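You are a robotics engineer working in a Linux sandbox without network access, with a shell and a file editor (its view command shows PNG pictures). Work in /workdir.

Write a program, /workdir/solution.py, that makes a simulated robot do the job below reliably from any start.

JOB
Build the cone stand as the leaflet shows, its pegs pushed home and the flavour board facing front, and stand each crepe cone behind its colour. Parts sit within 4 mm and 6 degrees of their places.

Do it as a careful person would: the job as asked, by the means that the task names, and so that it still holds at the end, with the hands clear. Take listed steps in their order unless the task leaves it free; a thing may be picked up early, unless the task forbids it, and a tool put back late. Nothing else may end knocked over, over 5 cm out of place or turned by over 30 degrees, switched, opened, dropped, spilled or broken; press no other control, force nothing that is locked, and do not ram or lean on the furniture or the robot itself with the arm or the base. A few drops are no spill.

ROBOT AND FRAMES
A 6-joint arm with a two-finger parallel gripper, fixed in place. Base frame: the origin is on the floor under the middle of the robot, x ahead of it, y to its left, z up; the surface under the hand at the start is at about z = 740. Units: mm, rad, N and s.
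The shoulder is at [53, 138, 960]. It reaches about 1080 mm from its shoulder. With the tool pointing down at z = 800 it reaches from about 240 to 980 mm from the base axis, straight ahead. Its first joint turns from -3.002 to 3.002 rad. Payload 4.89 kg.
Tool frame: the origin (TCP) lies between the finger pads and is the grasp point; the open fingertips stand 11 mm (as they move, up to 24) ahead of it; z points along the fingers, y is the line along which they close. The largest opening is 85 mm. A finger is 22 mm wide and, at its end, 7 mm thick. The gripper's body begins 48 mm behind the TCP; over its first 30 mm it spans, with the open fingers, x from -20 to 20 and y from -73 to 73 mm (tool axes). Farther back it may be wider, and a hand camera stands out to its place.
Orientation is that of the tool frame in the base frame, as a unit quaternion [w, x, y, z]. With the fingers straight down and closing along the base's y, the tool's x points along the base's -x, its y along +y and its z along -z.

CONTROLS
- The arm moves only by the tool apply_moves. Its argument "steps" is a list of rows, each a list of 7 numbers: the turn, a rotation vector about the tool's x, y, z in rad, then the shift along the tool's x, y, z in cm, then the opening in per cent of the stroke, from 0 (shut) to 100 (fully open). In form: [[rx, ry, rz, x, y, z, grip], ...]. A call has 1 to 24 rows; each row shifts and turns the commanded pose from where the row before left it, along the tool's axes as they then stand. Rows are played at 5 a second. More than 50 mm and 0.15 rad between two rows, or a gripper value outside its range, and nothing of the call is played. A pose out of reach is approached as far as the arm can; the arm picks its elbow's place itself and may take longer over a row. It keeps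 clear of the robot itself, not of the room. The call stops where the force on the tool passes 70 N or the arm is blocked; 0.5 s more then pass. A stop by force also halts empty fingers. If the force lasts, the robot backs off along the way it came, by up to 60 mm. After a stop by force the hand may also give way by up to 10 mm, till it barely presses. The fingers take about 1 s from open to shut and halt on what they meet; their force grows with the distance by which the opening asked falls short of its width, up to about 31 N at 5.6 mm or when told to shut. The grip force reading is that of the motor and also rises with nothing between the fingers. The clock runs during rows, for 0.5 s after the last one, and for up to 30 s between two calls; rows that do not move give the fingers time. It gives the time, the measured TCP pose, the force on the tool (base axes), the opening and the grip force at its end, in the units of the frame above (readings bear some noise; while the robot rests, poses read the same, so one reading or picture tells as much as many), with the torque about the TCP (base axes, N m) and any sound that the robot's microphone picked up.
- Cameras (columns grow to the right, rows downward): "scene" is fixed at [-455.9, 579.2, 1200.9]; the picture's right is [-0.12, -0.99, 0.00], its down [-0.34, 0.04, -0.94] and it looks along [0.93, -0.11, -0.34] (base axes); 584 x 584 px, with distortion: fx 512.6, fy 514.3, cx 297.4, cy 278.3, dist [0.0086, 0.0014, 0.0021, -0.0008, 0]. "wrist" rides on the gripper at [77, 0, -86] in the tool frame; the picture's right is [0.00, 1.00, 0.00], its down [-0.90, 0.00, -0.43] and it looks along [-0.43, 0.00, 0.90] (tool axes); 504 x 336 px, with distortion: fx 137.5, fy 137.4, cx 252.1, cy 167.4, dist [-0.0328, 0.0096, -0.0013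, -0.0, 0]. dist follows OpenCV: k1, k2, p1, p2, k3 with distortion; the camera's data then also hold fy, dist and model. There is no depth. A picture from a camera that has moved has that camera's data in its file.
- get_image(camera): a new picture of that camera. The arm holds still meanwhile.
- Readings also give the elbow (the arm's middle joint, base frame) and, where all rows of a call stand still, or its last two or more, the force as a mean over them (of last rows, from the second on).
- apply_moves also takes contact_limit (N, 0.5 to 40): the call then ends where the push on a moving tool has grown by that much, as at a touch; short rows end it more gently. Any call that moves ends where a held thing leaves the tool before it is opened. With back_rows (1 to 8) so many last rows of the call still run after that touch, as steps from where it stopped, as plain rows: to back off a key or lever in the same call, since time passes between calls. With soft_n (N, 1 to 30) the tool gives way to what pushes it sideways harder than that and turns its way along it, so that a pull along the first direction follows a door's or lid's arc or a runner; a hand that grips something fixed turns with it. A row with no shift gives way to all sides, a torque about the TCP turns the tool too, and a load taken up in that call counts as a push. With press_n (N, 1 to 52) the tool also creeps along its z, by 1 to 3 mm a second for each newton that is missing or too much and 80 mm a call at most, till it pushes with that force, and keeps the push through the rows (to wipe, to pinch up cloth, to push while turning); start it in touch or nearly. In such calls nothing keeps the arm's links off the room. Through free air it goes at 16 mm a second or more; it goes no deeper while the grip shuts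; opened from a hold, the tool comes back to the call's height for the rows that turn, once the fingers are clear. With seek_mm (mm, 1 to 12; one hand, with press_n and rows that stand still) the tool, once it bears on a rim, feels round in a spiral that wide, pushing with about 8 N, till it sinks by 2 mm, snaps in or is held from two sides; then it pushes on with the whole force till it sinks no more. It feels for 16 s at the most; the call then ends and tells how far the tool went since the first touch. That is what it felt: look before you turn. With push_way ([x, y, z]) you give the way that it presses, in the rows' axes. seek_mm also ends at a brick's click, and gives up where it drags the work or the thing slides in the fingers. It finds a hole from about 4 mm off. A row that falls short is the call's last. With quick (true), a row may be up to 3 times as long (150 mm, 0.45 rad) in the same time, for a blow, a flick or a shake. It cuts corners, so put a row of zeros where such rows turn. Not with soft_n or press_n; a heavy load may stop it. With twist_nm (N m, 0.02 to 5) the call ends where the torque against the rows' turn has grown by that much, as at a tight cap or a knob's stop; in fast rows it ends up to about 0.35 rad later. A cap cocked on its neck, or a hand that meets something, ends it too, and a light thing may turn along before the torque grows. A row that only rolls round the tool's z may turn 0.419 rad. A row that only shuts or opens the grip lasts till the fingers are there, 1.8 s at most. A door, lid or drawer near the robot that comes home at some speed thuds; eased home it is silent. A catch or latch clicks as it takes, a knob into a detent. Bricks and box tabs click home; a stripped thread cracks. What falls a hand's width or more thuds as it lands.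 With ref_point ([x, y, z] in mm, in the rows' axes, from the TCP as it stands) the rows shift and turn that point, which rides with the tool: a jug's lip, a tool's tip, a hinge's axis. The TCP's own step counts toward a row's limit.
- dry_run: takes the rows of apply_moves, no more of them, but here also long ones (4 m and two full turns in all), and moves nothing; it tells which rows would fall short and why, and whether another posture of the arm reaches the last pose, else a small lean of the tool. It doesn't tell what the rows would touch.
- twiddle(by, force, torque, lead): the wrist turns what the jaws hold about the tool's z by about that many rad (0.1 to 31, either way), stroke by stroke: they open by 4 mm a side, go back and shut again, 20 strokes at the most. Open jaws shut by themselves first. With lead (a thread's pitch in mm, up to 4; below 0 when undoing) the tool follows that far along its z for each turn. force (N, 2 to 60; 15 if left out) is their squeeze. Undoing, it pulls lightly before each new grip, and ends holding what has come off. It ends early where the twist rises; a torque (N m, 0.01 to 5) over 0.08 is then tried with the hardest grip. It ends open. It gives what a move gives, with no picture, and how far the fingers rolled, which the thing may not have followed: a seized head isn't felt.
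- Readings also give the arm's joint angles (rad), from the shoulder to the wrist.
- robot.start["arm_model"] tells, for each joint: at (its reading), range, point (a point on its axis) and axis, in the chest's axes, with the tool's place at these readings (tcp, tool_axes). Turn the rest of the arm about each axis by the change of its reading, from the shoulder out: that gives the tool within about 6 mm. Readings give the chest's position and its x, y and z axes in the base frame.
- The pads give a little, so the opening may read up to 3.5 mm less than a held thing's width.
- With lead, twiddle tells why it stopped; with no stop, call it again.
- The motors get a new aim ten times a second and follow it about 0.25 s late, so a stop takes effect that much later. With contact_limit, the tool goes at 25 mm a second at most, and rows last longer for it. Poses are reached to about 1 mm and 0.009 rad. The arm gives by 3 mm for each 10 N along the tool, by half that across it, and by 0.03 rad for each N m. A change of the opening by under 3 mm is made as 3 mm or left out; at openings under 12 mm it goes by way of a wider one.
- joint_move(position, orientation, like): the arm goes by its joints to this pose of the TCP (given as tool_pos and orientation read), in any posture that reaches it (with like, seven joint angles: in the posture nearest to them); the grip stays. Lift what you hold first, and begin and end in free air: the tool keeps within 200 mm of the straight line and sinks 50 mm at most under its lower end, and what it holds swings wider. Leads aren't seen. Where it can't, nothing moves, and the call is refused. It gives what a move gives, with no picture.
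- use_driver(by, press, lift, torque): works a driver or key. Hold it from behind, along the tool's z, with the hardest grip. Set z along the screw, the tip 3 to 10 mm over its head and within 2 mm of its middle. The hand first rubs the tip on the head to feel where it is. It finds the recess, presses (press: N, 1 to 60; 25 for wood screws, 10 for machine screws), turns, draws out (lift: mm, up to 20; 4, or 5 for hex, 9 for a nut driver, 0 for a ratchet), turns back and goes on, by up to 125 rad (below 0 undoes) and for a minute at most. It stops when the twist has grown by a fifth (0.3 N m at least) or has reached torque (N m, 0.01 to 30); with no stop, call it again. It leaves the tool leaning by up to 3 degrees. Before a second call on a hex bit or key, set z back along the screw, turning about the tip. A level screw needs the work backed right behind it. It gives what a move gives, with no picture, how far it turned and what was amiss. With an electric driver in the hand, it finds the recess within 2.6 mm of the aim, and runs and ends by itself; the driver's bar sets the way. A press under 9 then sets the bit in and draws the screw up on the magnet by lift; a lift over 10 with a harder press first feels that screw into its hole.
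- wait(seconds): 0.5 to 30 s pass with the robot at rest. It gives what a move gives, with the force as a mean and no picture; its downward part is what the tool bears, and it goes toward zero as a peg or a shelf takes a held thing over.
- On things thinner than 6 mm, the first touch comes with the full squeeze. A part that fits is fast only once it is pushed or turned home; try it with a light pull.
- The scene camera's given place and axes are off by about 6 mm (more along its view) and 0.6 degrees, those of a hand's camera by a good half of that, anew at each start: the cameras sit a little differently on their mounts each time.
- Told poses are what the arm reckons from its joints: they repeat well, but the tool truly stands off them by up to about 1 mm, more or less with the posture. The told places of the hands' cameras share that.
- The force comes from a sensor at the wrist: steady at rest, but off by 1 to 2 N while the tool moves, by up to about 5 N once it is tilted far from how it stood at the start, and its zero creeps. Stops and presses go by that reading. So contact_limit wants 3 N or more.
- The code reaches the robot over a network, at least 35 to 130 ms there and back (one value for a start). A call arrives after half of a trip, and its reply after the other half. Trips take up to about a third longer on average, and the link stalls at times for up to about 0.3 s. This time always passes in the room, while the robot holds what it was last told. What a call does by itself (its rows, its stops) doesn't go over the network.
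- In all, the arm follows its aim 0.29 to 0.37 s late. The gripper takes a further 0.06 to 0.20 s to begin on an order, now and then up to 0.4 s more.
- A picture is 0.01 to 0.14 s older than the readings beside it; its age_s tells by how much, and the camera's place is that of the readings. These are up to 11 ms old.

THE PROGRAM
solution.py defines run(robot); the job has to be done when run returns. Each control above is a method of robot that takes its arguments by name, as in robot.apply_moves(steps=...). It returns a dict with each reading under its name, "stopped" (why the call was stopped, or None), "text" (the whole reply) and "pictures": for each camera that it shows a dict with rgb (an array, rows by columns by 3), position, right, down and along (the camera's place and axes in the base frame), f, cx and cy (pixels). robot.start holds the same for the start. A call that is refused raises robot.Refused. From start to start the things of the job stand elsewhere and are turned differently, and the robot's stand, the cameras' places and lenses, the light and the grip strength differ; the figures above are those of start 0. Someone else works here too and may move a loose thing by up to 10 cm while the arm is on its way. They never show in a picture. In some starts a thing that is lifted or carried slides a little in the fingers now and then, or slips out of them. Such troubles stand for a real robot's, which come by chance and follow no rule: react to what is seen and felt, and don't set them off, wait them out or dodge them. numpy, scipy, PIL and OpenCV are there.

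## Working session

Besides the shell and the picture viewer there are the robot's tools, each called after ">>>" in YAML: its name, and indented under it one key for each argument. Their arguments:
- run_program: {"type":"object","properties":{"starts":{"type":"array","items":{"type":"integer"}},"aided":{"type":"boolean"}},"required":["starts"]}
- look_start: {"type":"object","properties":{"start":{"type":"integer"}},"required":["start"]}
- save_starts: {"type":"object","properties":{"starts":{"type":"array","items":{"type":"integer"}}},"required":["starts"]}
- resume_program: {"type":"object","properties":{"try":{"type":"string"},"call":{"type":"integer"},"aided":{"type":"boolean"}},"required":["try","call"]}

Start 0 reads:
time_s: 0.0
tool_pos: [537.4, 159.4, 1047.5]
orientation: [-0.001, 0.0, 1.0, 0.003]
contact_force: [0.0, 0.0, 0.0]
torque: [0.0, 0.0, 0.0]
width: 85.2
gripper_force: 0.1
joint angles: [0.051, 0.01, 0.0, 1.805, 1.815, 1.566, 0.051]
elbow: [64.1, 7.1, 1384.8]
chest position: [-0.2, 0.0, 960.1]
chest axes: [[1.0, 0.0002, 0.0], [-0.0002, 1.0, 0.0], [0.0, 0.0, 1.0]]
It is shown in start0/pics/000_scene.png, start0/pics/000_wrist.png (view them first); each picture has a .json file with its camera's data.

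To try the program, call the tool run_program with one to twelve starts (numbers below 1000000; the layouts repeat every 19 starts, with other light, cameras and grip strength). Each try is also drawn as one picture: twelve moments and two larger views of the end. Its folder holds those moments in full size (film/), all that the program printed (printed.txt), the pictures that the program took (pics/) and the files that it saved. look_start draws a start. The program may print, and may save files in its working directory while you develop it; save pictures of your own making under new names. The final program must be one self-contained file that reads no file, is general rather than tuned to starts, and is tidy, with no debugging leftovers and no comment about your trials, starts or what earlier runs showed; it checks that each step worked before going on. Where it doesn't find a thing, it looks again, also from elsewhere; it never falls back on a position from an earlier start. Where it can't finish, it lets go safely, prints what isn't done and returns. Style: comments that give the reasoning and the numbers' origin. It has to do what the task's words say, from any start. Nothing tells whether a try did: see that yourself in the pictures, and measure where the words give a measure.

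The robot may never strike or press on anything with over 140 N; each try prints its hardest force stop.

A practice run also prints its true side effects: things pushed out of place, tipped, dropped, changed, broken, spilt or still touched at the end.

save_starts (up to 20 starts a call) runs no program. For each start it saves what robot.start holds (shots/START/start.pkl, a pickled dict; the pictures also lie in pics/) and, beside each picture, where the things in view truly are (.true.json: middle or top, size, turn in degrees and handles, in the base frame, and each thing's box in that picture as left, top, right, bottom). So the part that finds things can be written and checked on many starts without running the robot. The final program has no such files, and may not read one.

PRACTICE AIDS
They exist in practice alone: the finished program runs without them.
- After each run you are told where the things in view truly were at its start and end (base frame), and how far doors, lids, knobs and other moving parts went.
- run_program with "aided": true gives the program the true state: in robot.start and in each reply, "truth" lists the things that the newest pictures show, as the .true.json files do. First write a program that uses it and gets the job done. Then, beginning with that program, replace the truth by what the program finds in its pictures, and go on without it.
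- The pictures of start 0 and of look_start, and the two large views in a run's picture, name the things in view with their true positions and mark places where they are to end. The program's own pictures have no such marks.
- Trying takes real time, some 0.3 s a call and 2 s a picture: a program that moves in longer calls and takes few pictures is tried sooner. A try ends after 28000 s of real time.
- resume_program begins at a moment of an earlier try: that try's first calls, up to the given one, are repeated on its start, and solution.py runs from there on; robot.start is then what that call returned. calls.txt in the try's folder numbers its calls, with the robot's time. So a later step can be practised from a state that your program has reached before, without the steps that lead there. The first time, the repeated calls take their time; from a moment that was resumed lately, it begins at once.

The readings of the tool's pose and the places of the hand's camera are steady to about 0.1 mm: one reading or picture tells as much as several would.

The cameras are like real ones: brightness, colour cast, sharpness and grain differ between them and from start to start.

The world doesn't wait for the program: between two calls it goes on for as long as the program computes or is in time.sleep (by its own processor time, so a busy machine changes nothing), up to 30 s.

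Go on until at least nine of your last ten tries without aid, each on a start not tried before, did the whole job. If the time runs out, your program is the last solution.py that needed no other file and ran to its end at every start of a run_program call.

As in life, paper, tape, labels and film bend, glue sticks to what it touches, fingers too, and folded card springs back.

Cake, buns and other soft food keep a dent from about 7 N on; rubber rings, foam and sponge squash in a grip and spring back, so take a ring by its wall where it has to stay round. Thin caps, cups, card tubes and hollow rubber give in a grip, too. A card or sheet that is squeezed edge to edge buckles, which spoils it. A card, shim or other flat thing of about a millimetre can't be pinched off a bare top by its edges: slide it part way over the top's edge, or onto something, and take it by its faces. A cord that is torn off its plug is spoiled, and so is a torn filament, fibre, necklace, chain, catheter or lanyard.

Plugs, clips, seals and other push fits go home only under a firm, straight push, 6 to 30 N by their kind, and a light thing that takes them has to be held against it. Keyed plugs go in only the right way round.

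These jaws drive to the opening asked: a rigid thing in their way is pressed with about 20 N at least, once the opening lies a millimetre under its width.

```bash
cd /workdir; ls -laR . | head -50; cat start0/pics/*.json; nproc; free -g; python3 -V; python3 -c "import cv2, scipy, numpy; print(cv2.__version__, scipy.__version__, numpy.__version__)"; pip list 2>/dev/null
```

```text
.:
total 16
drwxr-xr-x  4 agent agent 4096 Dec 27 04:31 .
drwxr-xr-x 22 root  root  4096 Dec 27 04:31 ..
drwxr-xr-x  2 agent agent 4096 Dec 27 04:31 pics
drwxr-xr-x  3 agent agent 4096 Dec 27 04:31 start0

./pics:
total 8
drwxr-xr-x 2 agent agent 4096 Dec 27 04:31 .
drwxr-xr-x 4 agent agent 4096 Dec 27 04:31 ..

./start0:
total 12
drwxr-xr-x 3 agent agent 4096 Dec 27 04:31 .
drwxr-xr-x 4 agent agent 4096 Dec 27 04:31 ..
drwxr-xr-x 2 agent agent 4096 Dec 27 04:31 pics

./start0/pics:
total 680
drwxr-xr-x 2 agent agent   4096 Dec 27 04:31 .
drwxr-xr-x 3 agent agent   4096 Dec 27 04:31 ..
-rw-r--r-- 1 agent agent    276 Jan  1  1970 000_scene.json
-rw-r--r-- 1 agent agent 405585 Jan  1  1970 000_scene.png
-rw-r--r-- 1 agent agent    270 Jan  1  1970 000_wrist.json
-rw-r--r-- 1 agent agent 269265 Jan  1  1970 000_wrist.png
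{"position": [-455.9, 579.2, 1200.9], "right": [-0.1197, -0.9928, 0.0], "down": [-0.3374, 0.0407, -0.9405], "along": [0.9337, -0.1126, -0.3398], "f": 512.6, "cx": 297.4, "cy": 278.3, "fy": 514.3, "dist": [0.0086, 0.0014, 0.0021, -0.0008, 0], "model": "radial", "age_s": 0.096}{"position": [461.3, 158.4, 1134.2], "right": [-0.0002, 1.0, 0.0058], "down": [0.9029, -0.0023, 0.4299], "along": [0.4299, 0.0053, -0.9029], "f": 137.5, "cx": 252.1, "cy": 167.4, "fy": 137.4, "dist": [-0.0328, 0.0096, -0.0013, -0.0, 0], "model": "radial", "age_s": 0.03}2
               total        used        free      shared  buff/cache   available
Mem:               3           0           3           0           0           3
Swap:              0           0           0
Python 3.13.15
4.12.0 1.16.1 2.3.5
```

View /workdir/start0/pics/000_scene.png

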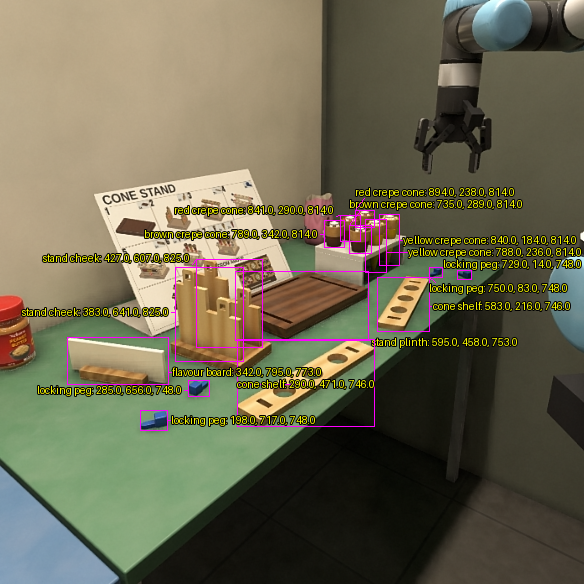

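View /workdir/start0/pics/000_wrist.png

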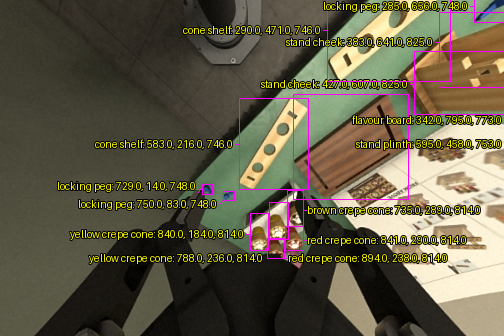

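>>> save_starts:
  starts: [0,1,2,3,4,5,6,7,8,9,10,11,12,13,14,15,16,17,18]

```text
shots/0: start.pkl, pics/000_scene.true.json, pics/000_wrist.true.json
shots/1: start.pkl, pics/000_scene.true.json, pics/000_wrist.true.json
shots/2: start.pkl, pics/000_scene.true.json, pics/000_wrist.true.json
shots/3: start.pkl, pics/000_scene.true.json, pics/000_wrist.true.json
shots/4: start.pkl, pics/000_scene.true.json, pics/000_wrist.true.json
shots/5: start.pkl, pics/000_scene.true.json, pics/000_wrist.true.json
shots/6: start.pkl, pics/000_scene.true.json, pics/000_wrist.true.json
shots/7: start.pkl, pics/000_scene.true.json, pics/000_wrist.true.json
shots/8: start.pkl, pics/000_scene.true.json, pics/000_wrist.true.json
shots/9: start.pkl, pics/000_scene.true.json, pics/000_wrist.true.json
shots/10: start.pkl, pics/000_scene.true.json, pics/000_wrist.true.json
shots/11: start.pkl, pics/000_scene.true.json, pics/000_wrist.true.json
shots/12: start.pkl, pics/000_scene.true.json, pics/000_wrist.true.json
shots/13: start.pkl, pics/000_scene.true.json, pics/000_wrist.true.json
shots/14: start.pkl, pics/000_scene.true.json, pics/000_wrist.true.json
shots/15: start.pkl, pics/000_scene.true.json, pics/000_wrist.true.json
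shots/16: start.pkl, pics/000_scene.true.json, pics/000_wrist.true.json
shots/17: start.pkl, pics/000_scene.true.json, pics/000_wrist.true.json
shots/18: start.pkl, pics/000_scene.true.json, pics/000_wrist.true.json
```

>>> look_start:
  start: 1

```text
time_s: 0.0
tool_pos: [292.7, 449.6, 1064.1]
orientation: [0.0, -0.001, 1.0, 0.0]
contact_force: [0.0, 0.0, 0.0]
torque: [0.0, 0.0, 0.0]
width: 85.1
gripper_force: 0.1
joint angles: [0.826, 0.01, 0.0, 1.765, 1.773, 1.571, 0.824]
elbow: [58.0, 7.9, 1384.9]
chest position: [-0.1, -0.1, 959.9]
chest axes: [[1.0, 0.0002, 0.0], [-0.0002, 1.0, 0.0], [0.0, 0.0, 1.0]]
pictures: runs/002_start1/pics/000_scene.png, runs/002_start1/pics/000_wrist.png
```

```bash
cd /workdir; ls shots/0 shots/0/pics; cat shots/0/pics/000_scene.true.json; echo; python3 -c "
import pickle
d=pickle.load(open('shots/0/start.pkl','rb'))
for k,v in d.items():
    if k!='pictures': print(k, repr(v))
for k,v in d['pictures'].items():
    print(k,{a:(b if a!='rgb' else b.shape) for a,b in v.items()})
"
```

```text
shots/0:
pics
start.pkl

shots/0/pics:
000_scene.json
000_scene.png
000_scene.true.json
000_wrist.json
000_wrist.png
000_wrist.true.json
{"time_s": 0.0, "things": [{"name": "stand plinth", "centre": [595.0, 458.0, 753.0], "size": [280.0, 180.0, 26.0], "yaw": 132.0, "tilt": 0, "foot_top_z": [740.0, 766.0], "box": [235, 271, 368, 340]}, {"name": "stand cheek", "centre": [383.0, 641.0, 825.0], "size": [9.0, 140.0, 162.0], "yaw": -38.0, "tilt": 0, "foot_top_z": [744.0, 906.0], "box": [175, 267, 243, 361]}, {"name": "stand cheek", "centre": [427.0, 607.0, 825.0], "size": [9.0, 140.0, 162.0], "yaw": -38.0, "tilt": 0, "foot_top_z": [744.0, 906.0], "box": [196, 259, 262, 347]}, {"name": "cone shelf", "centre": [290.0, 471.0, 746.0], "size": [290.0, 56.0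, 12.0], "yaw": -49.0, "tilt": 0, "foot_top_z": [740.0, 752.0], "box": [237, 339, 374, 426]}, {"name": "locking peg", "centre": [198.0, 717.0, 748.0], "size": [37.0, 16.0, 17.0], "yaw": -76.0, "tilt": 0, "foot_top_z": [740.0, 757.0], "box": [140, 410, 167, 430]}, {"name": "locking peg", "centre": [729.0, 14.0, 748.0], "size": [37.0, 16.0, 17.0], "yaw": -155.0, "tilt": 0, "foot_top_z": [740.0, 757.0], "box": [457, 270, 471, 279]}, {"name": "red crepe cone", "centre": [841.0, 290.0, 814.0], "size": [51.0, 51.0, 139.0], "yaw": -45.0, "tilt": 0, "foot_top_z": [745.0, 884.0], "box": [340, 215, 360, 241]}, {"name": "yellow crepe cone", "centre": [840.0, 184.0, 814.0], "size": [51.0, 51.0, 139.0], "yaw": -45.0, "tilt": 0, "foot_top_z": [745.0, 884.0], "box": [379, 214, 399, 265]}, {"name": "brown crepe cone", "centre": [735.0, 289.0, 814.0], "size": [51.0, 51.0, 139.0], "yaw": -45.0, "tilt": 0, "foot_top_z": [745.0, 884.0], "box": [349, 225, 371, 253]}, {"name": "cone shelf", "centre": [583.0, 216.0, 746.0], "size": [290.0, 56.0, 12.0], "yaw": -30.0, "tilt": 0, "foot_top_z": [740.0, 752.0], "box": [377, 277, 429, 331]}, {"name": "locking peg", "centre": [285.0, 656.0, 748.0], "size": [37.0, 16.0, 17.0], "yaw": 143.0, "tilt": 0, "foot_top_z": [740.0, 757.0], "box": [188, 380, 209, 396]}, {"name": "locking peg", "centre": [750.0, 83.0, 748.0], "size": [37.0, 16.0, 17.0], "yaw": -59.0, "tilt": 0, "foot_top_z": [740.0, 757.0], "box": [429, 267, 442, 277]}, {"name": "red crepe cone", "centre": [894.0, 238.0, 814.0], "size": [51.0, 51.0, 139.0], "yaw": -45.0, "tilt": 0, "foot_top_z": [745.0, 884.0], "box": [355, 210, 374, 227]}, {"name": "yellow crepe cone", "centre": [788.0, 236.0, 814.0], "size": [51.0, 51.0, 139.0], "yaw": -45.0, "tilt": 0, "foot_top_z": [745.0, 884.0], "box": [365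, 219, 386, 272]}, {"name": "brown crepe cone", "centre": [789.0, 342.0, 814.0], "size": [51.0, 51.0, 139.0], "yaw": -45.0, "tilt": 0, "foot_top_z": [745.0, 884.0], "box": [324, 220, 344, 247]}, {"name": "flavour board", "centre": [342.0, 795.0, 773.0], "size": [180.0, 8.0, 58.0], "yaw": 68.0, "tilt": 0, "foot_top_z": [744.0, 802.0], "box": [67, 337, 168, 384]}]}
stopped None
text 'time_s: 0.0\ntool_pos: [537.4, 159.4, 1047.5]\norientation: [-0.001, 0.0, 1.0, 0.003]\ncontact_force: [0.0, 0.0, 0.0]\ntorque: [0.0, 0.0, 0.0]\nwidth: 85.2\ngripper_force: 0.1\njoint angles: [0.051, 0.01, 0.0, 1.805, 1.815, 1.566, 0.051]\nelbow: [64.1, 7.1, 1384.8]\nchest position: [-0.2, 0.0, 960.1]\nchest axes: [[1.0, 0.0002, 0.0], [-0.0002, 1.0, 0.0], [0.0, 0.0, 1.0]]'
time_s 0.0
tool_pos [537.4, 159.4, 1047.5]
orientation [-0.001, 0.0, 1.0, 0.003]
contact_force [0.0, 0.0, 0.0]
torque [0.0, 0.0, 0.0]
width 85.2
gripper_force 0.1
joint angles [0.051, 0.01, 0.0, 1.805, 1.815, 1.566, 0.051]
elbow [64.1, 7.1, 1384.8]
chest position [-0.2, 0.0, 960.1]
chest axes [[1.0, 0.0002, 0.0], [-0.0002, 1.0, 0.0], [0.0, 0.0, 1.0]]
arm_model {'at': [0.05061, 0.01117, 0.0, 1.80484, 1.81462, 1.56608, 0.04992], 'range': [[-2.96706, 2.96706], [-1.65806, 1.95477], [0.0, 0.0], [0.03491, 2.86234], [-1.15192, 4.76475], [-2.96706, 2.96706], [-3.05433, 3.05433]], 'point': [[60.0, 0.0, 0.0], [53.0, 137.8, 0.0], [53.0, 137.8, 0.0], [64.4, 7.2, 425.0], [444.2, 26.5, 329.8], [437.7, 153.3, 329.8], [537.5, 158.8, 229.7]], 'axis': [[0.0, 0.0, 1.0], [-0.0506, 0.9987, 0.0], [0.0, 0.0, 0.0], [-0.0506, 0.9987, 0.0], [0.0506, -0.9987, 0.0], [-0.9987, -0.0506, 0.0014], [-0.0017, 0.0046, -1.0]], 'slides': [False, False, False, False, False, False, False], 'tcp': [537.2, 159.5, 87.6], 'tool_axes': [[-1.0, -0.0007, 0.0016], [-0.0006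, 1.0, 0.0046], [-0.0017, 0.0046, -1.0]]}
scene {'position': array([-455.9,  579.2, 1200.9]), 'right': array([-0.1197, -0.9928,  0.    ]), 'down': array([-0.3374,  0.0407, -0.9405]), 'along': array([ 0.9337, -0.1126, -0.3398]), 'f': 512.6, 'cx': 297.4, 'cy': 278.3, 'fy': 514.3, 'dist': array([ 0.0086,  0.0014,  0.0021, -0.0008,  0.    ]), 'model': 'radial', 'age_s': 0.096, 'rgb': (584, 584, 3)}
wrist {'position': array([ 461.3,  158.4, 1134.2]), 'right': array([-2.0e-04,  1.0e+00,  5.8e-03]), 'down': array([ 0.9029, -0.0023,  0.4299]), 'along': array([ 0.4299,  0.0053, -0.9029]), 'f': 137.5, 'cx': 252.1, 'cy': 167.4, 'fy': 137.4, 'dist': array([-0.0328,  0.0096, -0.0013, -0.    ,  0.    ]), 'model': 'radial', 'age_s': 0.03, 'rgb': (336, 504, 3)}
```

View /workdir/runs/002_start1/pics/000_scene.png

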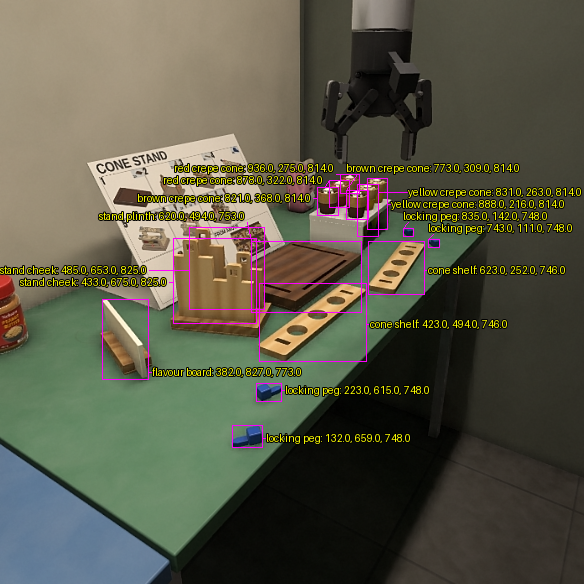

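```bash
cd /workdir; mkdir -p v; python3 -c "
import pickle,cv2,numpy as np
ims=[]
for s in range(19):
    d=pickle.load(open(f'shots/{s}/start.pkl','rb'))
    im=d['pictures']['scene']['rgb'][...,::-1]
    ims.append(im)
    print(s,d['tool_pos'],d['orientation'],d['pictures']['scene']['position'],d['pictures']['scene']['f'],d['pictures']['wrist']['f'],d['pictures']['wrist']['rgb'].shape,im.shape, d['joint angles'])
cv2.imwrite('v/a.png',cv2.resize(ims[0][140:460,0:500],None,fx=3,fy=3,interpolation=cv2.INTER_CUBIC))
ims=[cv2.resize(i,(480,480)) for i in ims]
cv2.imwrite('v/b.png',np.vstack([np.hstack(ims[i*4+2:i*4+6]) for i in range(4)]))
"
```

```text
0 [537.4, 159.4, 1047.5] [-0.001, 0.0, 1.0, 0.003] [-455.9  579.2 1200.9] 512.6 137.5 (336, 504, 3) (584, 584, 3) [0.051, 0.01, 0.0, 1.805, 1.815, 1.566, 0.051]
1 [292.7, 449.6, 1064.1] [0.0, -0.001, 1.0, 0.0] [-375.5  702.  1199.2] 509.2 137.5 (336, 504, 3) (584, 584, 3) [0.826, 0.01, 0.0, 1.765, 1.773, 1.571, 0.824]
2 [397.8, 328.2, 1088.0] [-0.001, 0.0, 1.0, 0.0] [-400.8  615.2 1256.6] 512.9 137.5 (336, 504, 3) (584, 584, 3) [0.482, -0.087, 0.0, 1.792, 1.705, 1.569, 0.482]
3 [125.2, 476.2, 1100.6] [0.0, 0.0, 1.0, 0.0] [-431.5  569.2 1230.2] 504.5 137.5 (336, 504, 3) (584, 584, 3) [1.152, -0.066, 0.0, 1.744, 1.676, 1.571, 1.152]
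4 [380.4, 398.3, 1099.3] [0.0, 0.0, 1.0, 0.0] [ 262.8 -199.6 2144.5] 780.5 137.5 (336, 504, 3) (584, 584, 3) [0.628, 0.009, 0.0, 1.674, 1.682, 1.571, 0.627]
5 [382.6, 358.4, 1046.6] [0.001, 0.001, 1.0, 0.001] [-519.   386.4 1111.9] 519.9 137.5 (336, 504, 3) (584, 584, 3) [0.555, -0.04, 0.0, 1.861, 1.82, 1.569, 0.557]
6 [397.6, 323.5, 1102.6] [0.0, 0.0, 1.0, 0.0] [-461.   666.9 1307.3] 517.0 137.5 (336, 504, 3) (584, 584, 3) [0.473, -0.099, 0.0, 1.768, 1.669, 1.571, 0.473]
7 [572.8, 37.6, 1065.6] [-0.001, -0.001, 1.0, 0.0] [-360.7  463.4 1285.1] 624.8 137.5 (336, 504, 3) (584, 584, 3) [-0.19, 0.03, 0.0, 1.738, 1.766, 1.571, -0.19]
8 [228.5, 529.4, 1087.9] [-0.001, -0.001, 1.0, 0.0] [-480.3  250.4 1311.2] 618.8 137.5 (336, 504, 3) (584, 584, 3) [1.018, 0.12, 0.0, 1.583, 1.702, 1.569, 1.018]
9 [272.5, 410.2, 1000.6] [0.0, -0.001, 1.0, 0.0] [-864.8  860.9 1229.3] 803.9 137.5 (336, 504, 3) (584, 584, 3) [0.798, -0.056, 0.0, 1.997, 1.941, 1.571, 0.798]
10 [523.0, 259.1, 1098.7] [0.001, 0.0, 1.0, 0.0] [-299.1  737.6 1195.9] 513.0 137.5 (336, 504, 3) (584, 584, 3) [0.255, 0.056, 0.0, 1.627, 1.684, 1.571, 0.255]
11 [556.7, 217.1, 1095.3] [0.001, -0.002, 1.0, -0.001] [-416.3  667.2 1252.2] 521.2 137.5 (336, 504, 3) (584, 584, 3) [0.162, 0.084, 0.0, 1.606, 1.691, 1.573, 0.161]
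12 [578.2, 261.4, 1084.5] [0.0, 0.001, 1.0, 0.001] [-361.5  725.1 1292.1] 528.2 137.5 (336, 504, 3) (584, 584, 3) [0.234, 0.18, 0.0, 1.524, 1.703, 1.569, 0.236]
13 [542.6, 139.7, 1032.5] [0.0, 0.0, 1.0, 0.001] [-419.7  490.4 1262.2] 613.7 137.5 (336, 504, 3) (584, 584, 3) [0.01, 0.019, 0.0, 1.836, 1.855, 1.569, 0.01]
14 [522.8, -95.1, 1054.8] [0.0, 0.0, 1.0, 0.0] [-603.7  822.8 1430.8] 803.9 137.5 (336, 504, 3) (584, 584, 3) [-0.49, -0.068, 0.0, 1.864, 1.794, 1.571, -0.49]
15 [559.9, 22.1, 1044.6] [0.0, 0.0, 1.0, 0.0] [-511.5  399.2 1322. ] 568.7 137.5 (336, 504, 3) (584, 584, 3) [-0.227, 0.007, 0.0, 1.819, 1.824, 1.571, -0.225]
16 [228.5, 560.2, 1082.5] [0.0, 0.0, 1.0, 0.001] [-403.5  458.7 1200.3] 524.3 137.5 (336, 504, 3) (584, 584, 3) [1.047, 0.19, 0.0, 1.515, 1.707, 1.571, 1.047]
17 [134.3, 495.9, 1042.5] [-0.001, 0.0, 1.0, 0.001] [ 479.9  187.2 1826.4] 518.0 137.5 (336, 504, 3) (584, 584, 3) [1.15, 0.009, 0.0, 1.82, 1.831, 1.569, 1.15]
18 [337.5, 447.6, 1032.8] [-0.001, -0.001, 1.0, 0.0] [-513.2  355.1 1183.7] 497.7 137.5 (336, 504, 3) (584, 584, 3) [0.757, 0.079, 0.0, 1.773, 1.85, 1.571, 0.757]
```

View /workdir/v/a.png

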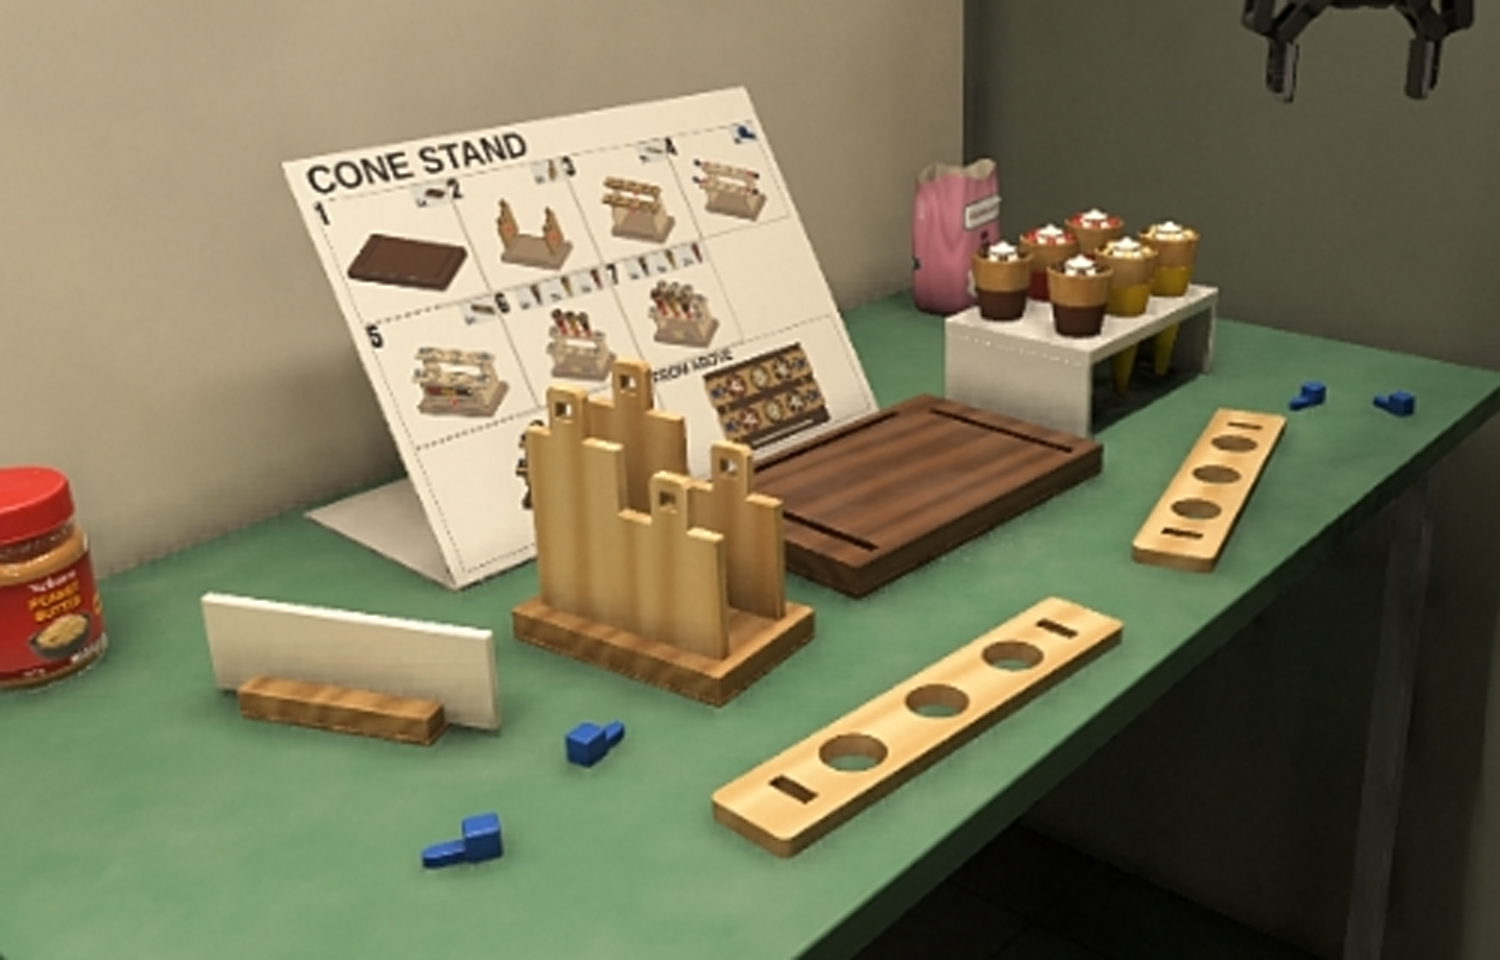

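View /workdir/v/b.png

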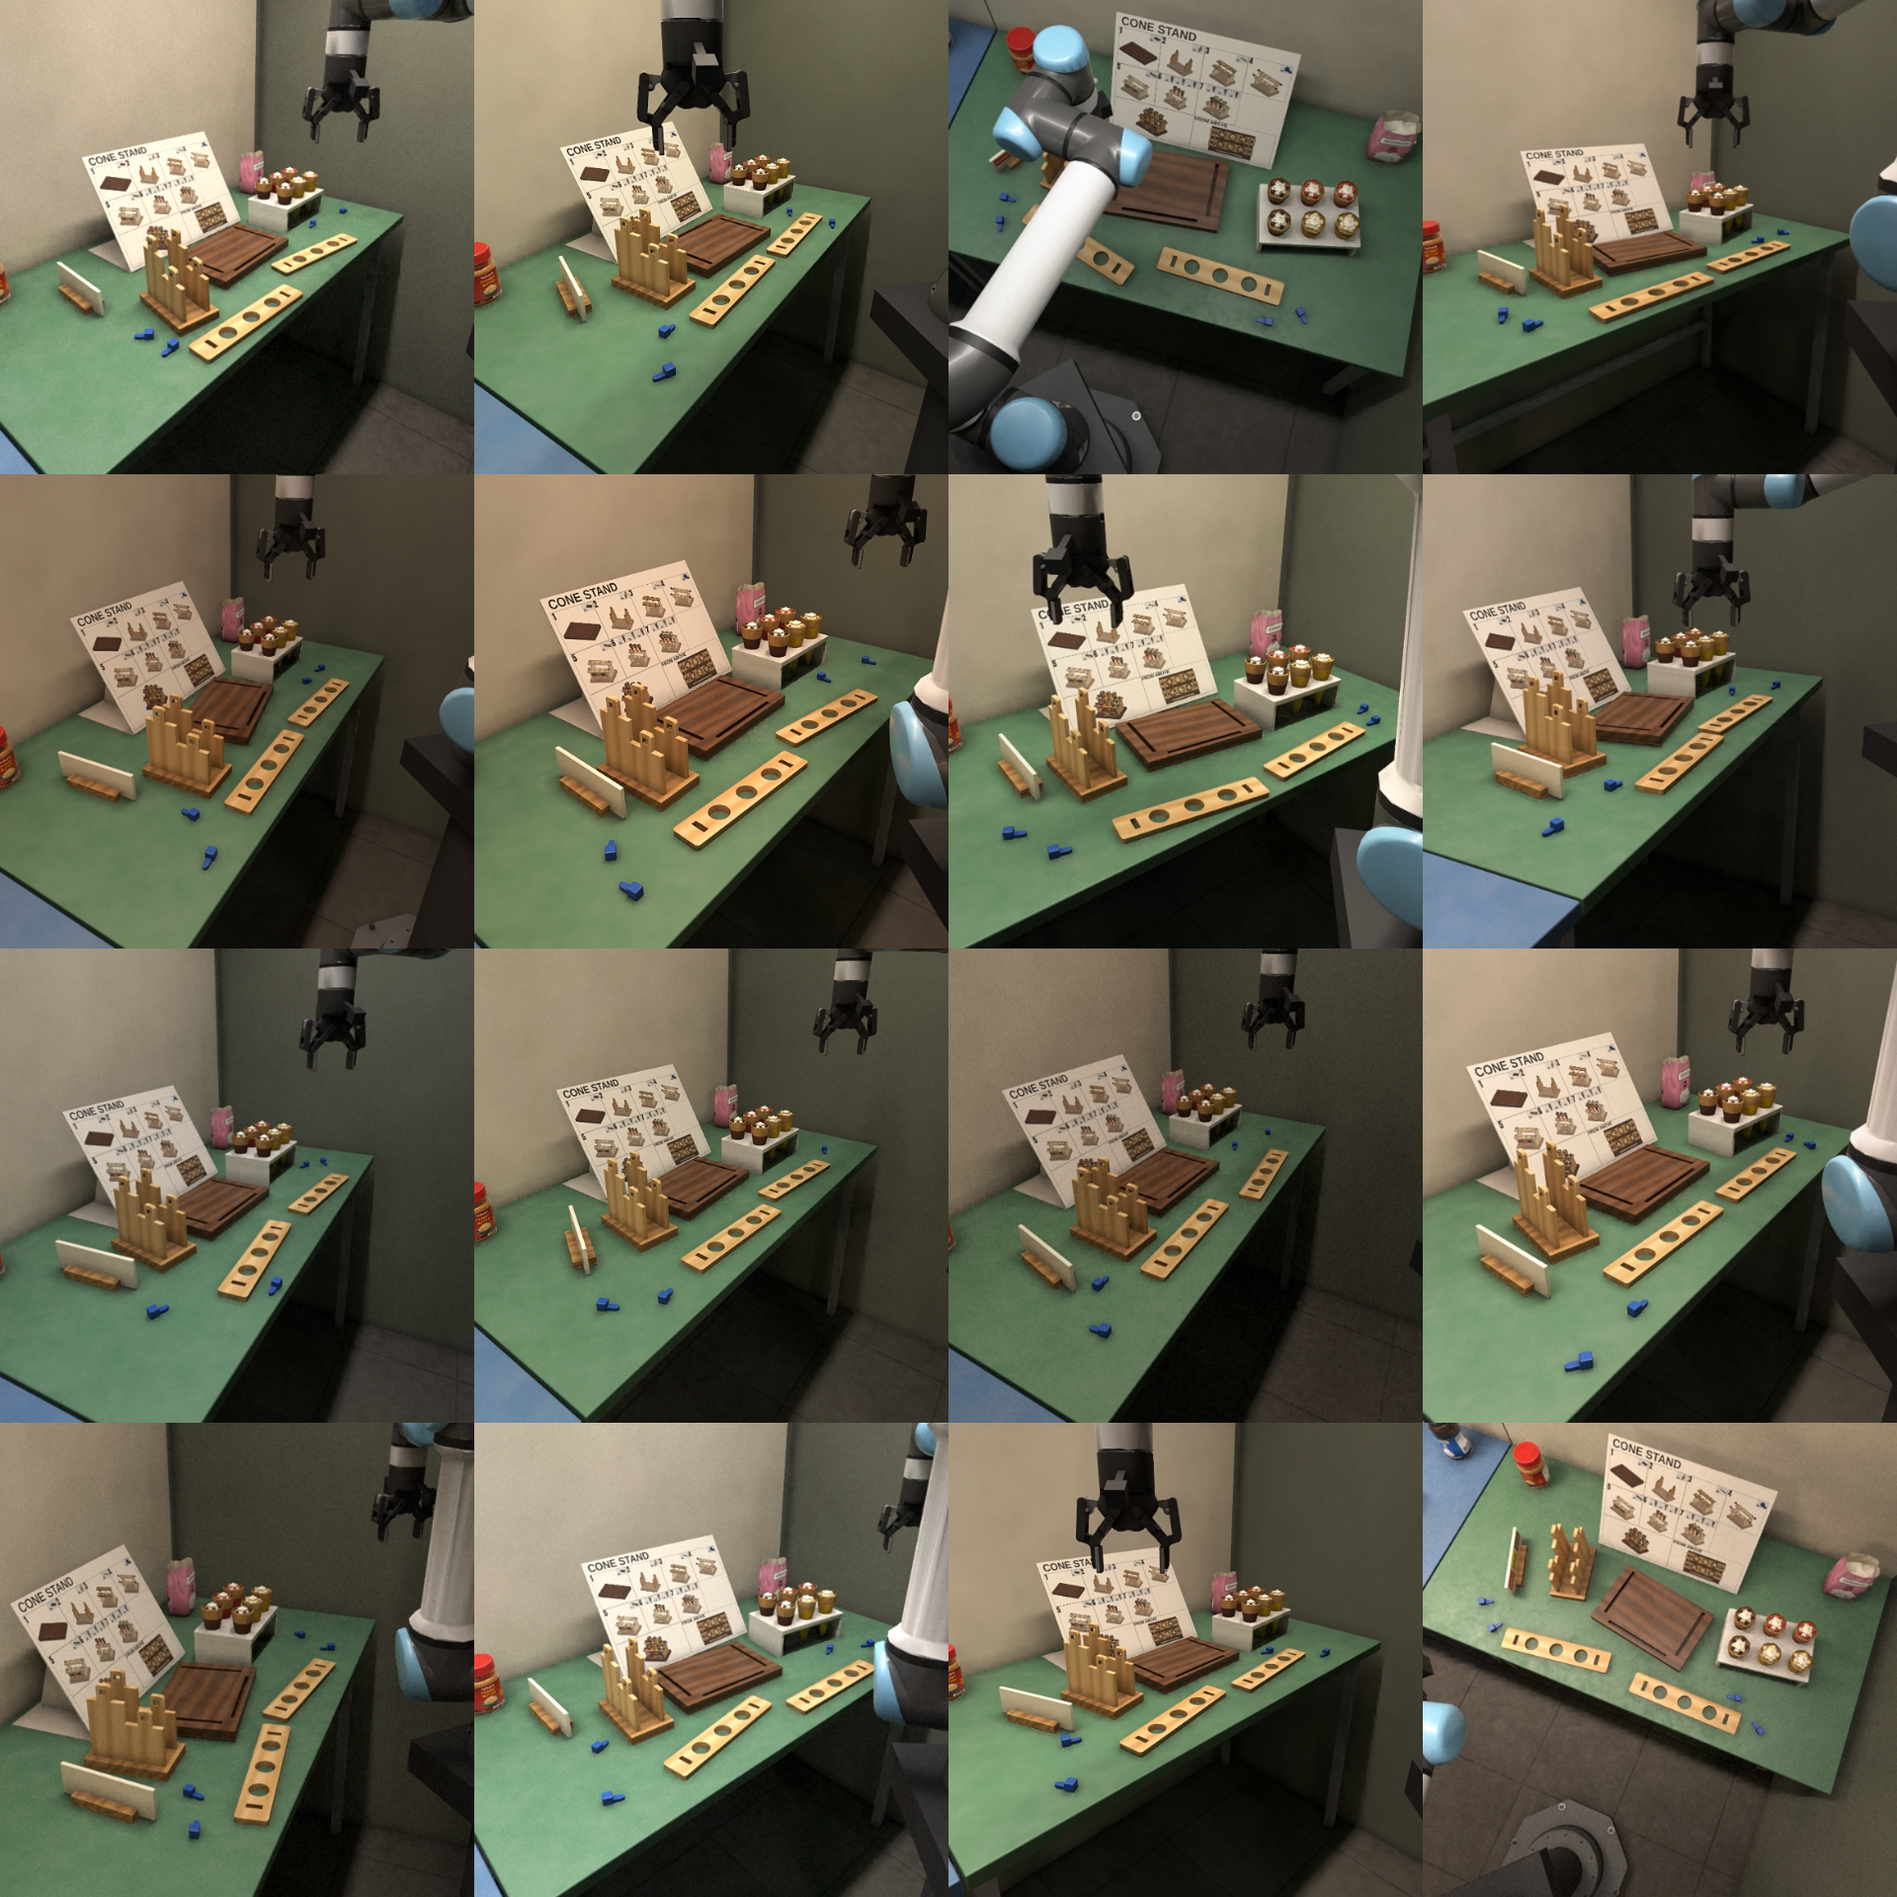

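```bash
cd /workdir; python3 -c "
import json
for s in range(19):
    d=json.load(open(f'shots/{s}/pics/000_scene.true.json'))['things']
    w=json.load(open(f'shots/{s}/pics/000_wrist.true.json'))['things']
    seen=set();L=[]
    for t in d+w:
        k=(t['name'],tuple(t['centre']))
        if k in seen: continue
        seen.add(k);L.append(t)
    L.sort(key=lambda t:t['name'])
    print(s,'; '.join('%s %d,%d,%d'%(t['name'].replace('crepe cone','').replace('stand ','').replace('locking ','').replace('cone ','').replace('flavour ',''),t['centre'][0],t['centre'][1],t['yaw']) for t in L))
    if s in(1,2,3): print({t['name']:(t['size'],t['foot_top_z']) for t in L})
"
```

```text
0 brown  735,289,-45; brown  789,342,-45; shelf 290,471,-49; shelf 583,216,-30; board 342,795,68; peg 198,717,-76; peg 729,14,-155; peg 285,656,143; peg 750,83,-59; red  841,290,-45; red  894,238,-45; cheek 383,641,-38; cheek 427,607,-38; plinth 595,458,132; yellow  840,184,-45; yellow  788,236,-45
1 brown  773,309,-39; brown  821,368,-39; shelf 423,494,-45; shelf 623,252,-37; board 382,827,23; peg 132,659,-83; peg 743,111,-173; peg 223,615,111; peg 835,142,-174; red  878,322,-39; red  936,275,-39; cheek 433,675,-23; cheek 485,653,-23; plinth 620,494,-45; yellow  888,216,-39; yellow  831,263,-39
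{'brown crepe cone': ([51.0, 51.0, 139.0], [745.0, 884.0]), 'cone shelf': ([290.0, 56.0, 12.0], [740.0, 752.0]), 'flavour board': ([180.0, 8.0, 58.0], [744.0, 802.0]), 'locking peg': ([37.0, 16.0, 17.0], [740.0, 757.0]), 'red crepe cone': ([51.0, 51.0, 139.0], [745.0, 884.0]), 'stand cheek': ([9.0, 140.0, 162.0], [744.0, 906.0]), 'stand plinth': ([280.0, 180.0, 26.0], [740.0, 766.0]), 'yellow crepe cone': ([51.0, 51.0, 139.0], [745.0, 884.0])}
2 brown  741,353,-44; brown  794,408,-44; shelf 290,514,-49; shelf 557,301,124; board 408,874,40; peg 218,675,-41; peg 843,127,131; peg 262,725,-93; peg 742,264,-32; red  847,356,-44; red  900,304,-44; cheek 333,685,-56; cheek 364,639,-56; plinth 571,527,-43; yellow  847,250,-44; yellow  794,302,-44
{'brown crepe cone': ([51.0, 51.0, 139.0], [745.0, 884.0]), 'cone shelf': ([290.0, 56.0, 12.0], [740.0, 752.0]), 'flavour board': ([180.0, 8.0, 58.0], [744.0, 802.0]), 'locking peg': ([37.0, 16.0, 17.0], [740.0, 757.0]), 'red crepe cone': ([51.0, 51.0, 139.0], [745.0, 884.0]), 'stand cheek': ([9.0, 140.0, 162.0], [744.0, 906.0]), 'stand plinth': ([280.0, 180.0, 26.0], [740.0, 766.0]), 'yellow crepe cone': ([51.0, 51.0, 139.0], [745.0, 884.0])}
3 brown  713,183,-48; brown  769,235,-48; shelf 307,361,-43; shelf 537,129,-43; board 342,703,19; peg 85,541,-69; peg 570,6,-23; peg 193,523,135; peg 681,93,-17; red  819,180,-48; red  869,126,-48; cheek 333,558,-47; cheek 371,517,-47; plinth 517,368,131; yellow  813,74,-48; yellow  763,129,-48
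{'brown crepe cone': ([51.0, 51.0, 139.0], [745.0, 884.0]), 'cone shelf': ([290.0, 56.0, 12.0], [740.0, 752.0]), 'flavour board': ([180.0, 8.0, 58.0], [744.0, 802.0]), 'locking peg': ([37.0, 16.0, 17.0], [740.0, 757.0]), 'red crepe cone': ([51.0, 51.0, 139.0], [745.0, 884.0]), 'stand cheek': ([9.0, 140.0, 162.0], [744.0, 906.0]), 'stand plinth': ([280.0, 180.0, 26.0], [740.0, 766.0]), 'yellow crepe cone': ([51.0, 51.0, 139.0], [745.0, 884.0])}
4 brown  686,162,-32; brown  726,227,-32; shelf 283,376,-62; shelf 535,146,133; board 276,666,14; peg 144,510,62; peg 649,-23,87; peg 187,562,137; peg 568,9,-43; red  789,188,-32; red  851,148,-32; cheek 345,584,-55; cheek 377,538,-55; plinth 530,400,-40; yellow  811,84,-32; yellow  748,123,-32
5 brown  674,329,-30; brown  712,395,-30; shelf 273,468,-45; shelf 530,245,-43; board 311,813,55; peg 157,741,16; peg 665,212,-70; peg 132,672,147; peg 757,120,105; red  776,358,-30; red  840,320,-30; cheek 317,700,-44; cheek 358,661,-44; plinth 525,525,-54; yellow  802,255,-30; yellow  738,292,-30
6 brown  631,279,-45; brown  685,333,-45; shelf 211,420,-43; shelf 448,188,-49; board 244,767,50; peg 9,591,-36; peg 576,170,114; peg 119,605,-139; peg 644,102,-70; red  737,280,-45; red  789,227,-45; cheek 219,607,-42; cheek 261,570,-42; plinth 468,443,-32; yellow  735,174,-45; yellow  683,227,-45
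7 brown  729,191,-46; brown  784,244,-46; shelf 313,335,131; shelf 554,114,-55; board 351,596,41; peg 136,524,-132; peg 822,-80,53; peg 214,553,-179; peg 736,68,35; red  835,190,-46; red  886,137,-46; cheek 363,520,-45; cheek 403,481,-45; plinth 587,358,-45; yellow  832,84,-46; yellow  780,138,-46
8 brown  594,226,-46; brown  649,279,-46; shelf 240,361,-54; shelf 482,132,-40; board 276,710,47; peg 96,553,121; peg 631,-5,-49; peg 123,643,108; peg 691,11,-36; red  700,226,-46; red  752,173,-46; cheek 291,609,-43; cheek 332,571,-43; plinth 497,416,-51; yellow  697,120,-46; yellow  646,173,-46
9 brown  639,320,-51; brown  698,368,-51; shelf 224,482,-44; shelf 453,270,-49; board 214,778,34; peg 34,760,-56; peg 635,83,-53; peg 160,633,121; peg 621,213,-25; red  745,310,-51; red  791,253,-51; cheek 304,726,-63; cheek 330,676,-63; plinth 484,496,-34; yellow  732,205,-51; yellow  686,262,-51
10 brown  776,317,-46; brown  831,370,-46; shelf 388,476,-40; shelf 631,206,-52; board 421,791,48; peg 277,490,-47; peg 853,72,-7; peg 282,694,112; peg 848,149,-70; red  882,317,-46; red  933,263,-46; cheek 471,701,-56; cheek 502,654,-56; plinth 640,508,-48; yellow  879,211,-46; yellow  827,264,-46
11 brown  678,378,-46; brown  733,431,-46; shelf 333,513,-48; shelf 583,292,-50; board 331,839,17; peg 151,769,75; peg 773,136,-17; peg 164,670,150; peg 871,234,-30; red  784,378,-46; red  836,325,-46; cheek 381,744,-55; cheek 413,698,-55; plinth 575,579,-42; yellow  781,272,-46; yellow  730,325,-46
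12 brown  812,345,-48; brown  869,396,-48; shelf 361,523,-45; shelf 575,247,-41; board 337,811,31; peg 157,730,-127; peg 843,117,156; peg 267,716,134; peg 759,266,-20; red  918,341,-48; red  968,286,-48; cheek 388,699,-50; cheek 424,657,-50; plinth 607,523,-48; yellow  911,235,-48; yellow  862,290,-48
13 brown  699,149,-52; brown  758,196,-52; shelf 325,364,-47; shelf 556,119,-46; board 269,631,42; peg 63,527,-82; peg 691,-59,-168; peg 158,437,132; peg 740,-23,-44; red  804,137,-52; red  850,79,-52; cheek 366,595,-60; cheek 394,546,-60; plinth 548,388,-44; yellow  790,32,-52; yellow  744,91,-52
14 brown  683,212,-44; brown  736,267,-44; shelf 260,369,-36; shelf 497,156,-53; board 285,644,40; peg 249,509,35; peg 655,-10,-111; peg 167,539,151; peg 758,11,-176; red  789,215,-44; red  842,163,-44; cheek 374,584,-41; cheek 416,547,-41; plinth 535,371,-35; yellow  788,109,-44; yellow  735,161,-44
15 brown  624,284,-54; brown  686,329,-54; shelf 242,433,-35; shelf 440,177,-46; board 278,800,45; peg 57,608,111; peg 619,160,-22; peg 190,667,151; peg 660,49,-69; red  729,270,-54; red  773,210,-54; cheek 273,643,-50; cheek 309,600,-50; plinth 463,461,-50; yellow  712,165,-54; yellow  668,225,-54
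16 brown  783,313,-40; brown  831,372,-40; shelf 369,500,145; shelf 614,272,-38; board 351,785,68; peg 154,670,-104; peg 718,107,-44; peg 278,695,119; peg 731,266,-64; red  888,324,-40; red  945,277,-40; cheek 419,688,-32; cheek 467,659,-32; plinth 635,509,-42; yellow  897,219,-40; yellow  840,266,-40
17 brown  759,372,-37; brown  804,433,-37; shelf 341,573,143; shelf 598,314,-45; board 318,848,65; peg 212,700,-166; peg 722,277,-36; peg 209,779,163; peg 744,184,-78; red  863,389,-37; red  923,345,-37; cheek 436,783,-32; cheek 483,753,-32; plinth 611,559,-55; yellow  877,284,-37; yellow  818,328,-37
18 brown  694,254,-34; brown  736,317,-34; shelf 326,419,-48; shelf 536,190,-41; board 330,788,77; peg 103,647,20; peg 732,53,-73; peg 195,711,-141; peg 684,173,136; red  798,276,-34; red  859,234,-34; cheek 313,622,-32; cheek 360,592,-32; plinth 531,461,-50; yellow  817,171,-34; yellow  756,212,-34
```

```bash
cd /workdir; mkdir -p dev; cat > dev/base.py <<'EOF'
import numpy as np, cv2, pickle, time
from scipy.spatial.transform import Rotation as Rot

def quat_R(q):
    return Rot.from_quat([q[1], q[2], q[3], q[0]]).as_matrix()
def R_quat(R):
    x, y, z, w = Rot.from_matrix(R).as_quat(); return [w, x, y, z]
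def rz(a):
    c, s = np.cos(a), np.sin(a); return np.array([[c, -s, 0], [s, c, 0], [0, 0, 1.]])
def ry(a):
    c, s = np.cos(a), np.sin(a); return np.array([[c, 0, s], [0, 1, 0], [-s, 0, c]])
def rx(a):
    c, s = np.cos(a), np.sin(a); return np.array([[1, 0, 0], [0, c, -s], [0, s, c]])
DOWN = np.diag([-1., 1., -1.])
def down(yaw, pitch=0.):
    return rz(yaw) @ DOWN @ ry(pitch)
class Cam:
    def __init__(s, p):
        s.rgb = p['rgb']; s.pos = np.array(p['position'], float)
        R = np.array([p['right'], p['down'], p['along']], float).T
        u, _, vt = np.linalg.svd(R); s.R = u @ vt
        s.K = np.array([[p['f'], 0, p['cx']], [0, p.get('fy', p['f']), p['cy']], [0, 0, 1.]])
        s.dist = np.array(p.get('dist', np.zeros(5)), float)
    def project(s, P):
        P = np.asarray(P, float); c = (P - s.pos) @ s.R
        z = np.maximum(c[..., 2], 1e-3); x = c[..., 0] / z; y = c[..., 1] / z
        k1, k2, p1, p2, k3 = s.dist; r2 = x * x + y * y
        g = 1 + r2 * (k1 + r2 * (k2 + r2 * k3))
        xd = x * g + 2 * p1 * x * y + p2 * (r2 + 2 * x * x); yd = y * g + p1 * (r2 + 2 * y * y) + 2 * p2 * x * y
        return np.stack([xd * s.K[0, 0] + s.K[0, 2], yd * s.K[1, 1] + s.K[1, 2]], -1)
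    def rays(s, uv):
        uv = np.asarray(uv, float); n = cv2.undistortPointsIter(uv.reshape(-1, 1, 2), s.K, s.dist, None, None, (3, 30, 1e-9)).reshape(-1, 2)
        return (np.c_[n, np.ones(len(n))] @ s.R.T).reshape(uv.shape[:-1] + (3,))
    def on_z(s, uv, z):
        d = s.rays(uv); return s.pos + d * ((z - s.pos[2]) / d[..., 2:3])
EOF
python3 -c "
import sys; sys.path.insert(0,'dev')
from base import *
d=pickle.load(open('shots/0/start.pkl','rb'))
c=Cam(d['pictures']['scene'])
b=c.on_z([[153,336],[292,277]],740); print(b, np.linalg.norm(b[0]-b[1]))
print(c.on_z([[102,312]],740))
for z in (950,980,1000,1020): print(z,c.on_z([[94,194],[248,169]],z))
"
```

```text
[[507.02823827 756.40374822 740.        ]
 [822.30780034 439.56389415 740.        ]] 446.97728733375607
[[644.33046894 886.71513504 740.        ]]
950 [[ 945.66033159  949.60051793  950.        ]
 [1369.48898972  533.28132196  950.        ]]
980 [[ 778.07639397  905.31189482  980.        ]
 [1151.22805033  538.77179761  980.        ]]
1000 [[ 666.3537689   875.78614608 1000.        ]
 [1005.72075741  542.43211471 1000.        ]]
1020 [[ 554.63114382  846.26039734 1020.        ]
 [ 860.21346449  546.09243182 1020.        ]]
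```

```bash
cd /workdir; cat > dev/ex1.py <<'EOF'
class Arm:
    def __init__(s, robot):
        s.robot = robot; s.take(robot.start); s.grip = 100.
    def take(s, r):
        s.r = r; s.p = np.array(r['tool_pos'], float); s.R = quat_R(r['orientation']); return r
    def rows(s, way, grip, step=45., turn=.14):
        p, R, out = s.p, s.R, []
        for (p1, R1) in way:
            p1 = np.array(p1, float); rv = Rot.from_matrix(R.T @ R1).as_rotvec()
            n = max(1, int(np.ceil(max(np.linalg.norm(p1 - p) / step, np.linalg.norm(rv) / turn))))
            d = (p1 - p) / n
            for i in range(n):
                out.append([*(rv / n), *(R.T @ d / 10), grip]); R = R @ Rot.from_rotvec(rv / n).as_matrix()
            p = p1
        return [[float(v) for v in r] for r in out]
    def go(s, p, R, grip=None, **kw):
        if grip is not None: s.grip = grip
        rows = s.rows([(p, R)], s.grip)
        for i in range(0, len(rows), 24):
            s.take(s.robot.apply_moves(steps=rows[i:i + 24], **kw))
        print('go', np.round(p, 1), 'err', np.round(s.p - p, 2), np.round(Rot.from_matrix(s.R @ R.T).as_rotvec(), 4), s.r['stopped'], s.r['time_s'], list(s.r.get('pictures', {})), s.r['joint angles'], s.r['contact_force'])
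    def look(s, cam='wrist'):
        r = s.robot.get_image(camera=cam); return r

def run(robot):
    a = Arm(robot); log = []
    def shot(tag):
        r = a.look(); log.append((tag, a.r, r))
    def view(tag, campos, yaw, pitch, via=None):
        # yaw: heading of the camera's look; pitch: camera's angle under the horizon
        f = np.array([np.cos(yaw) * np.cos(pitch), np.sin(yaw) * np.cos(pitch), -np.sin(pitch)])
        R = down(yaw + np.pi) @ ry(np.pi / 2 - pitch + np.radians(25.5))
        p = np.array(campos) - R @ [77, 0, -86]
        a.go(p, R); a.go(p, R); shot(tag)
    print(robot.start['text'])
    a.go([450, 350, 1080], down(np.radians(135)))
    a.go([450, 350, 1080], down(np.radians(225)))
    print(a.r['text'], a.r.keys())
    shot('top')
    print(log[-1][2]['text'], log[-1][2].keys())
    n = np.array([np.cos(np.radians(45)), np.sin(np.radians(45)), 0]); t = np.array([-n[1], n[0], 0])
    lean = np.radians(22); up = n * np.sin(lean) + np.array([0, 0, np.cos(lean)]); nn = n * np.cos(lean) - np.array([0, 0, np.sin(lean)])
    b = np.array([665, 598, 740.])
    for h, xs in ((250, (150, 50, -50, -150)), (190, (-100, 0, 80))):
        for x in xs:
            view('leaf', b + up * h + t * x - nn * 115 + [0, 0, 30], np.radians(45), np.radians(45))
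    for x in (60, -100):
        view('leaf', b + up * 100 + t * x - nn * 115 + [0, 0, 50], np.radians(45), np.radians(55))
    pickle.dump(log, open('log.pkl', 'wb'))
EOF
cat dev/base.py dev/ex1.py > solution.py; python3 -c "
exec(open('solution.py').read())
for pitch in (45,55):
    R = down(np.radians(45) + np.pi) @ ry(np.pi / 2 - np.radians(pitch) + np.radians(25.5))
    print(R, R@[-.43,0,.9], R@[77,0,-86])
n = np.array([np.cos(np.radians(45)), np.sin(np.radians(45)), 0]); t = np.array([-n[1], n[0], 0])
"
```

```text
[[ 0.23603709  0.70710678  0.66654819]
 [ 0.23603709 -0.70710678  0.66654819]
 [ 0.94264149  0.         -0.33380686]] [ 0.49839742  0.49839742 -0.70576201] [-39.14828817 -39.14828817 101.29078471]
[[ 0.34819604  0.70710678  0.61543441]
 [ 0.34819604 -0.70710678  0.61543441]
 [ 0.8703557   0.         -0.49242356]] [ 0.40416668  0.40416668 -0.81743415] [-26.11626469 -26.11626469 109.36581476]
```

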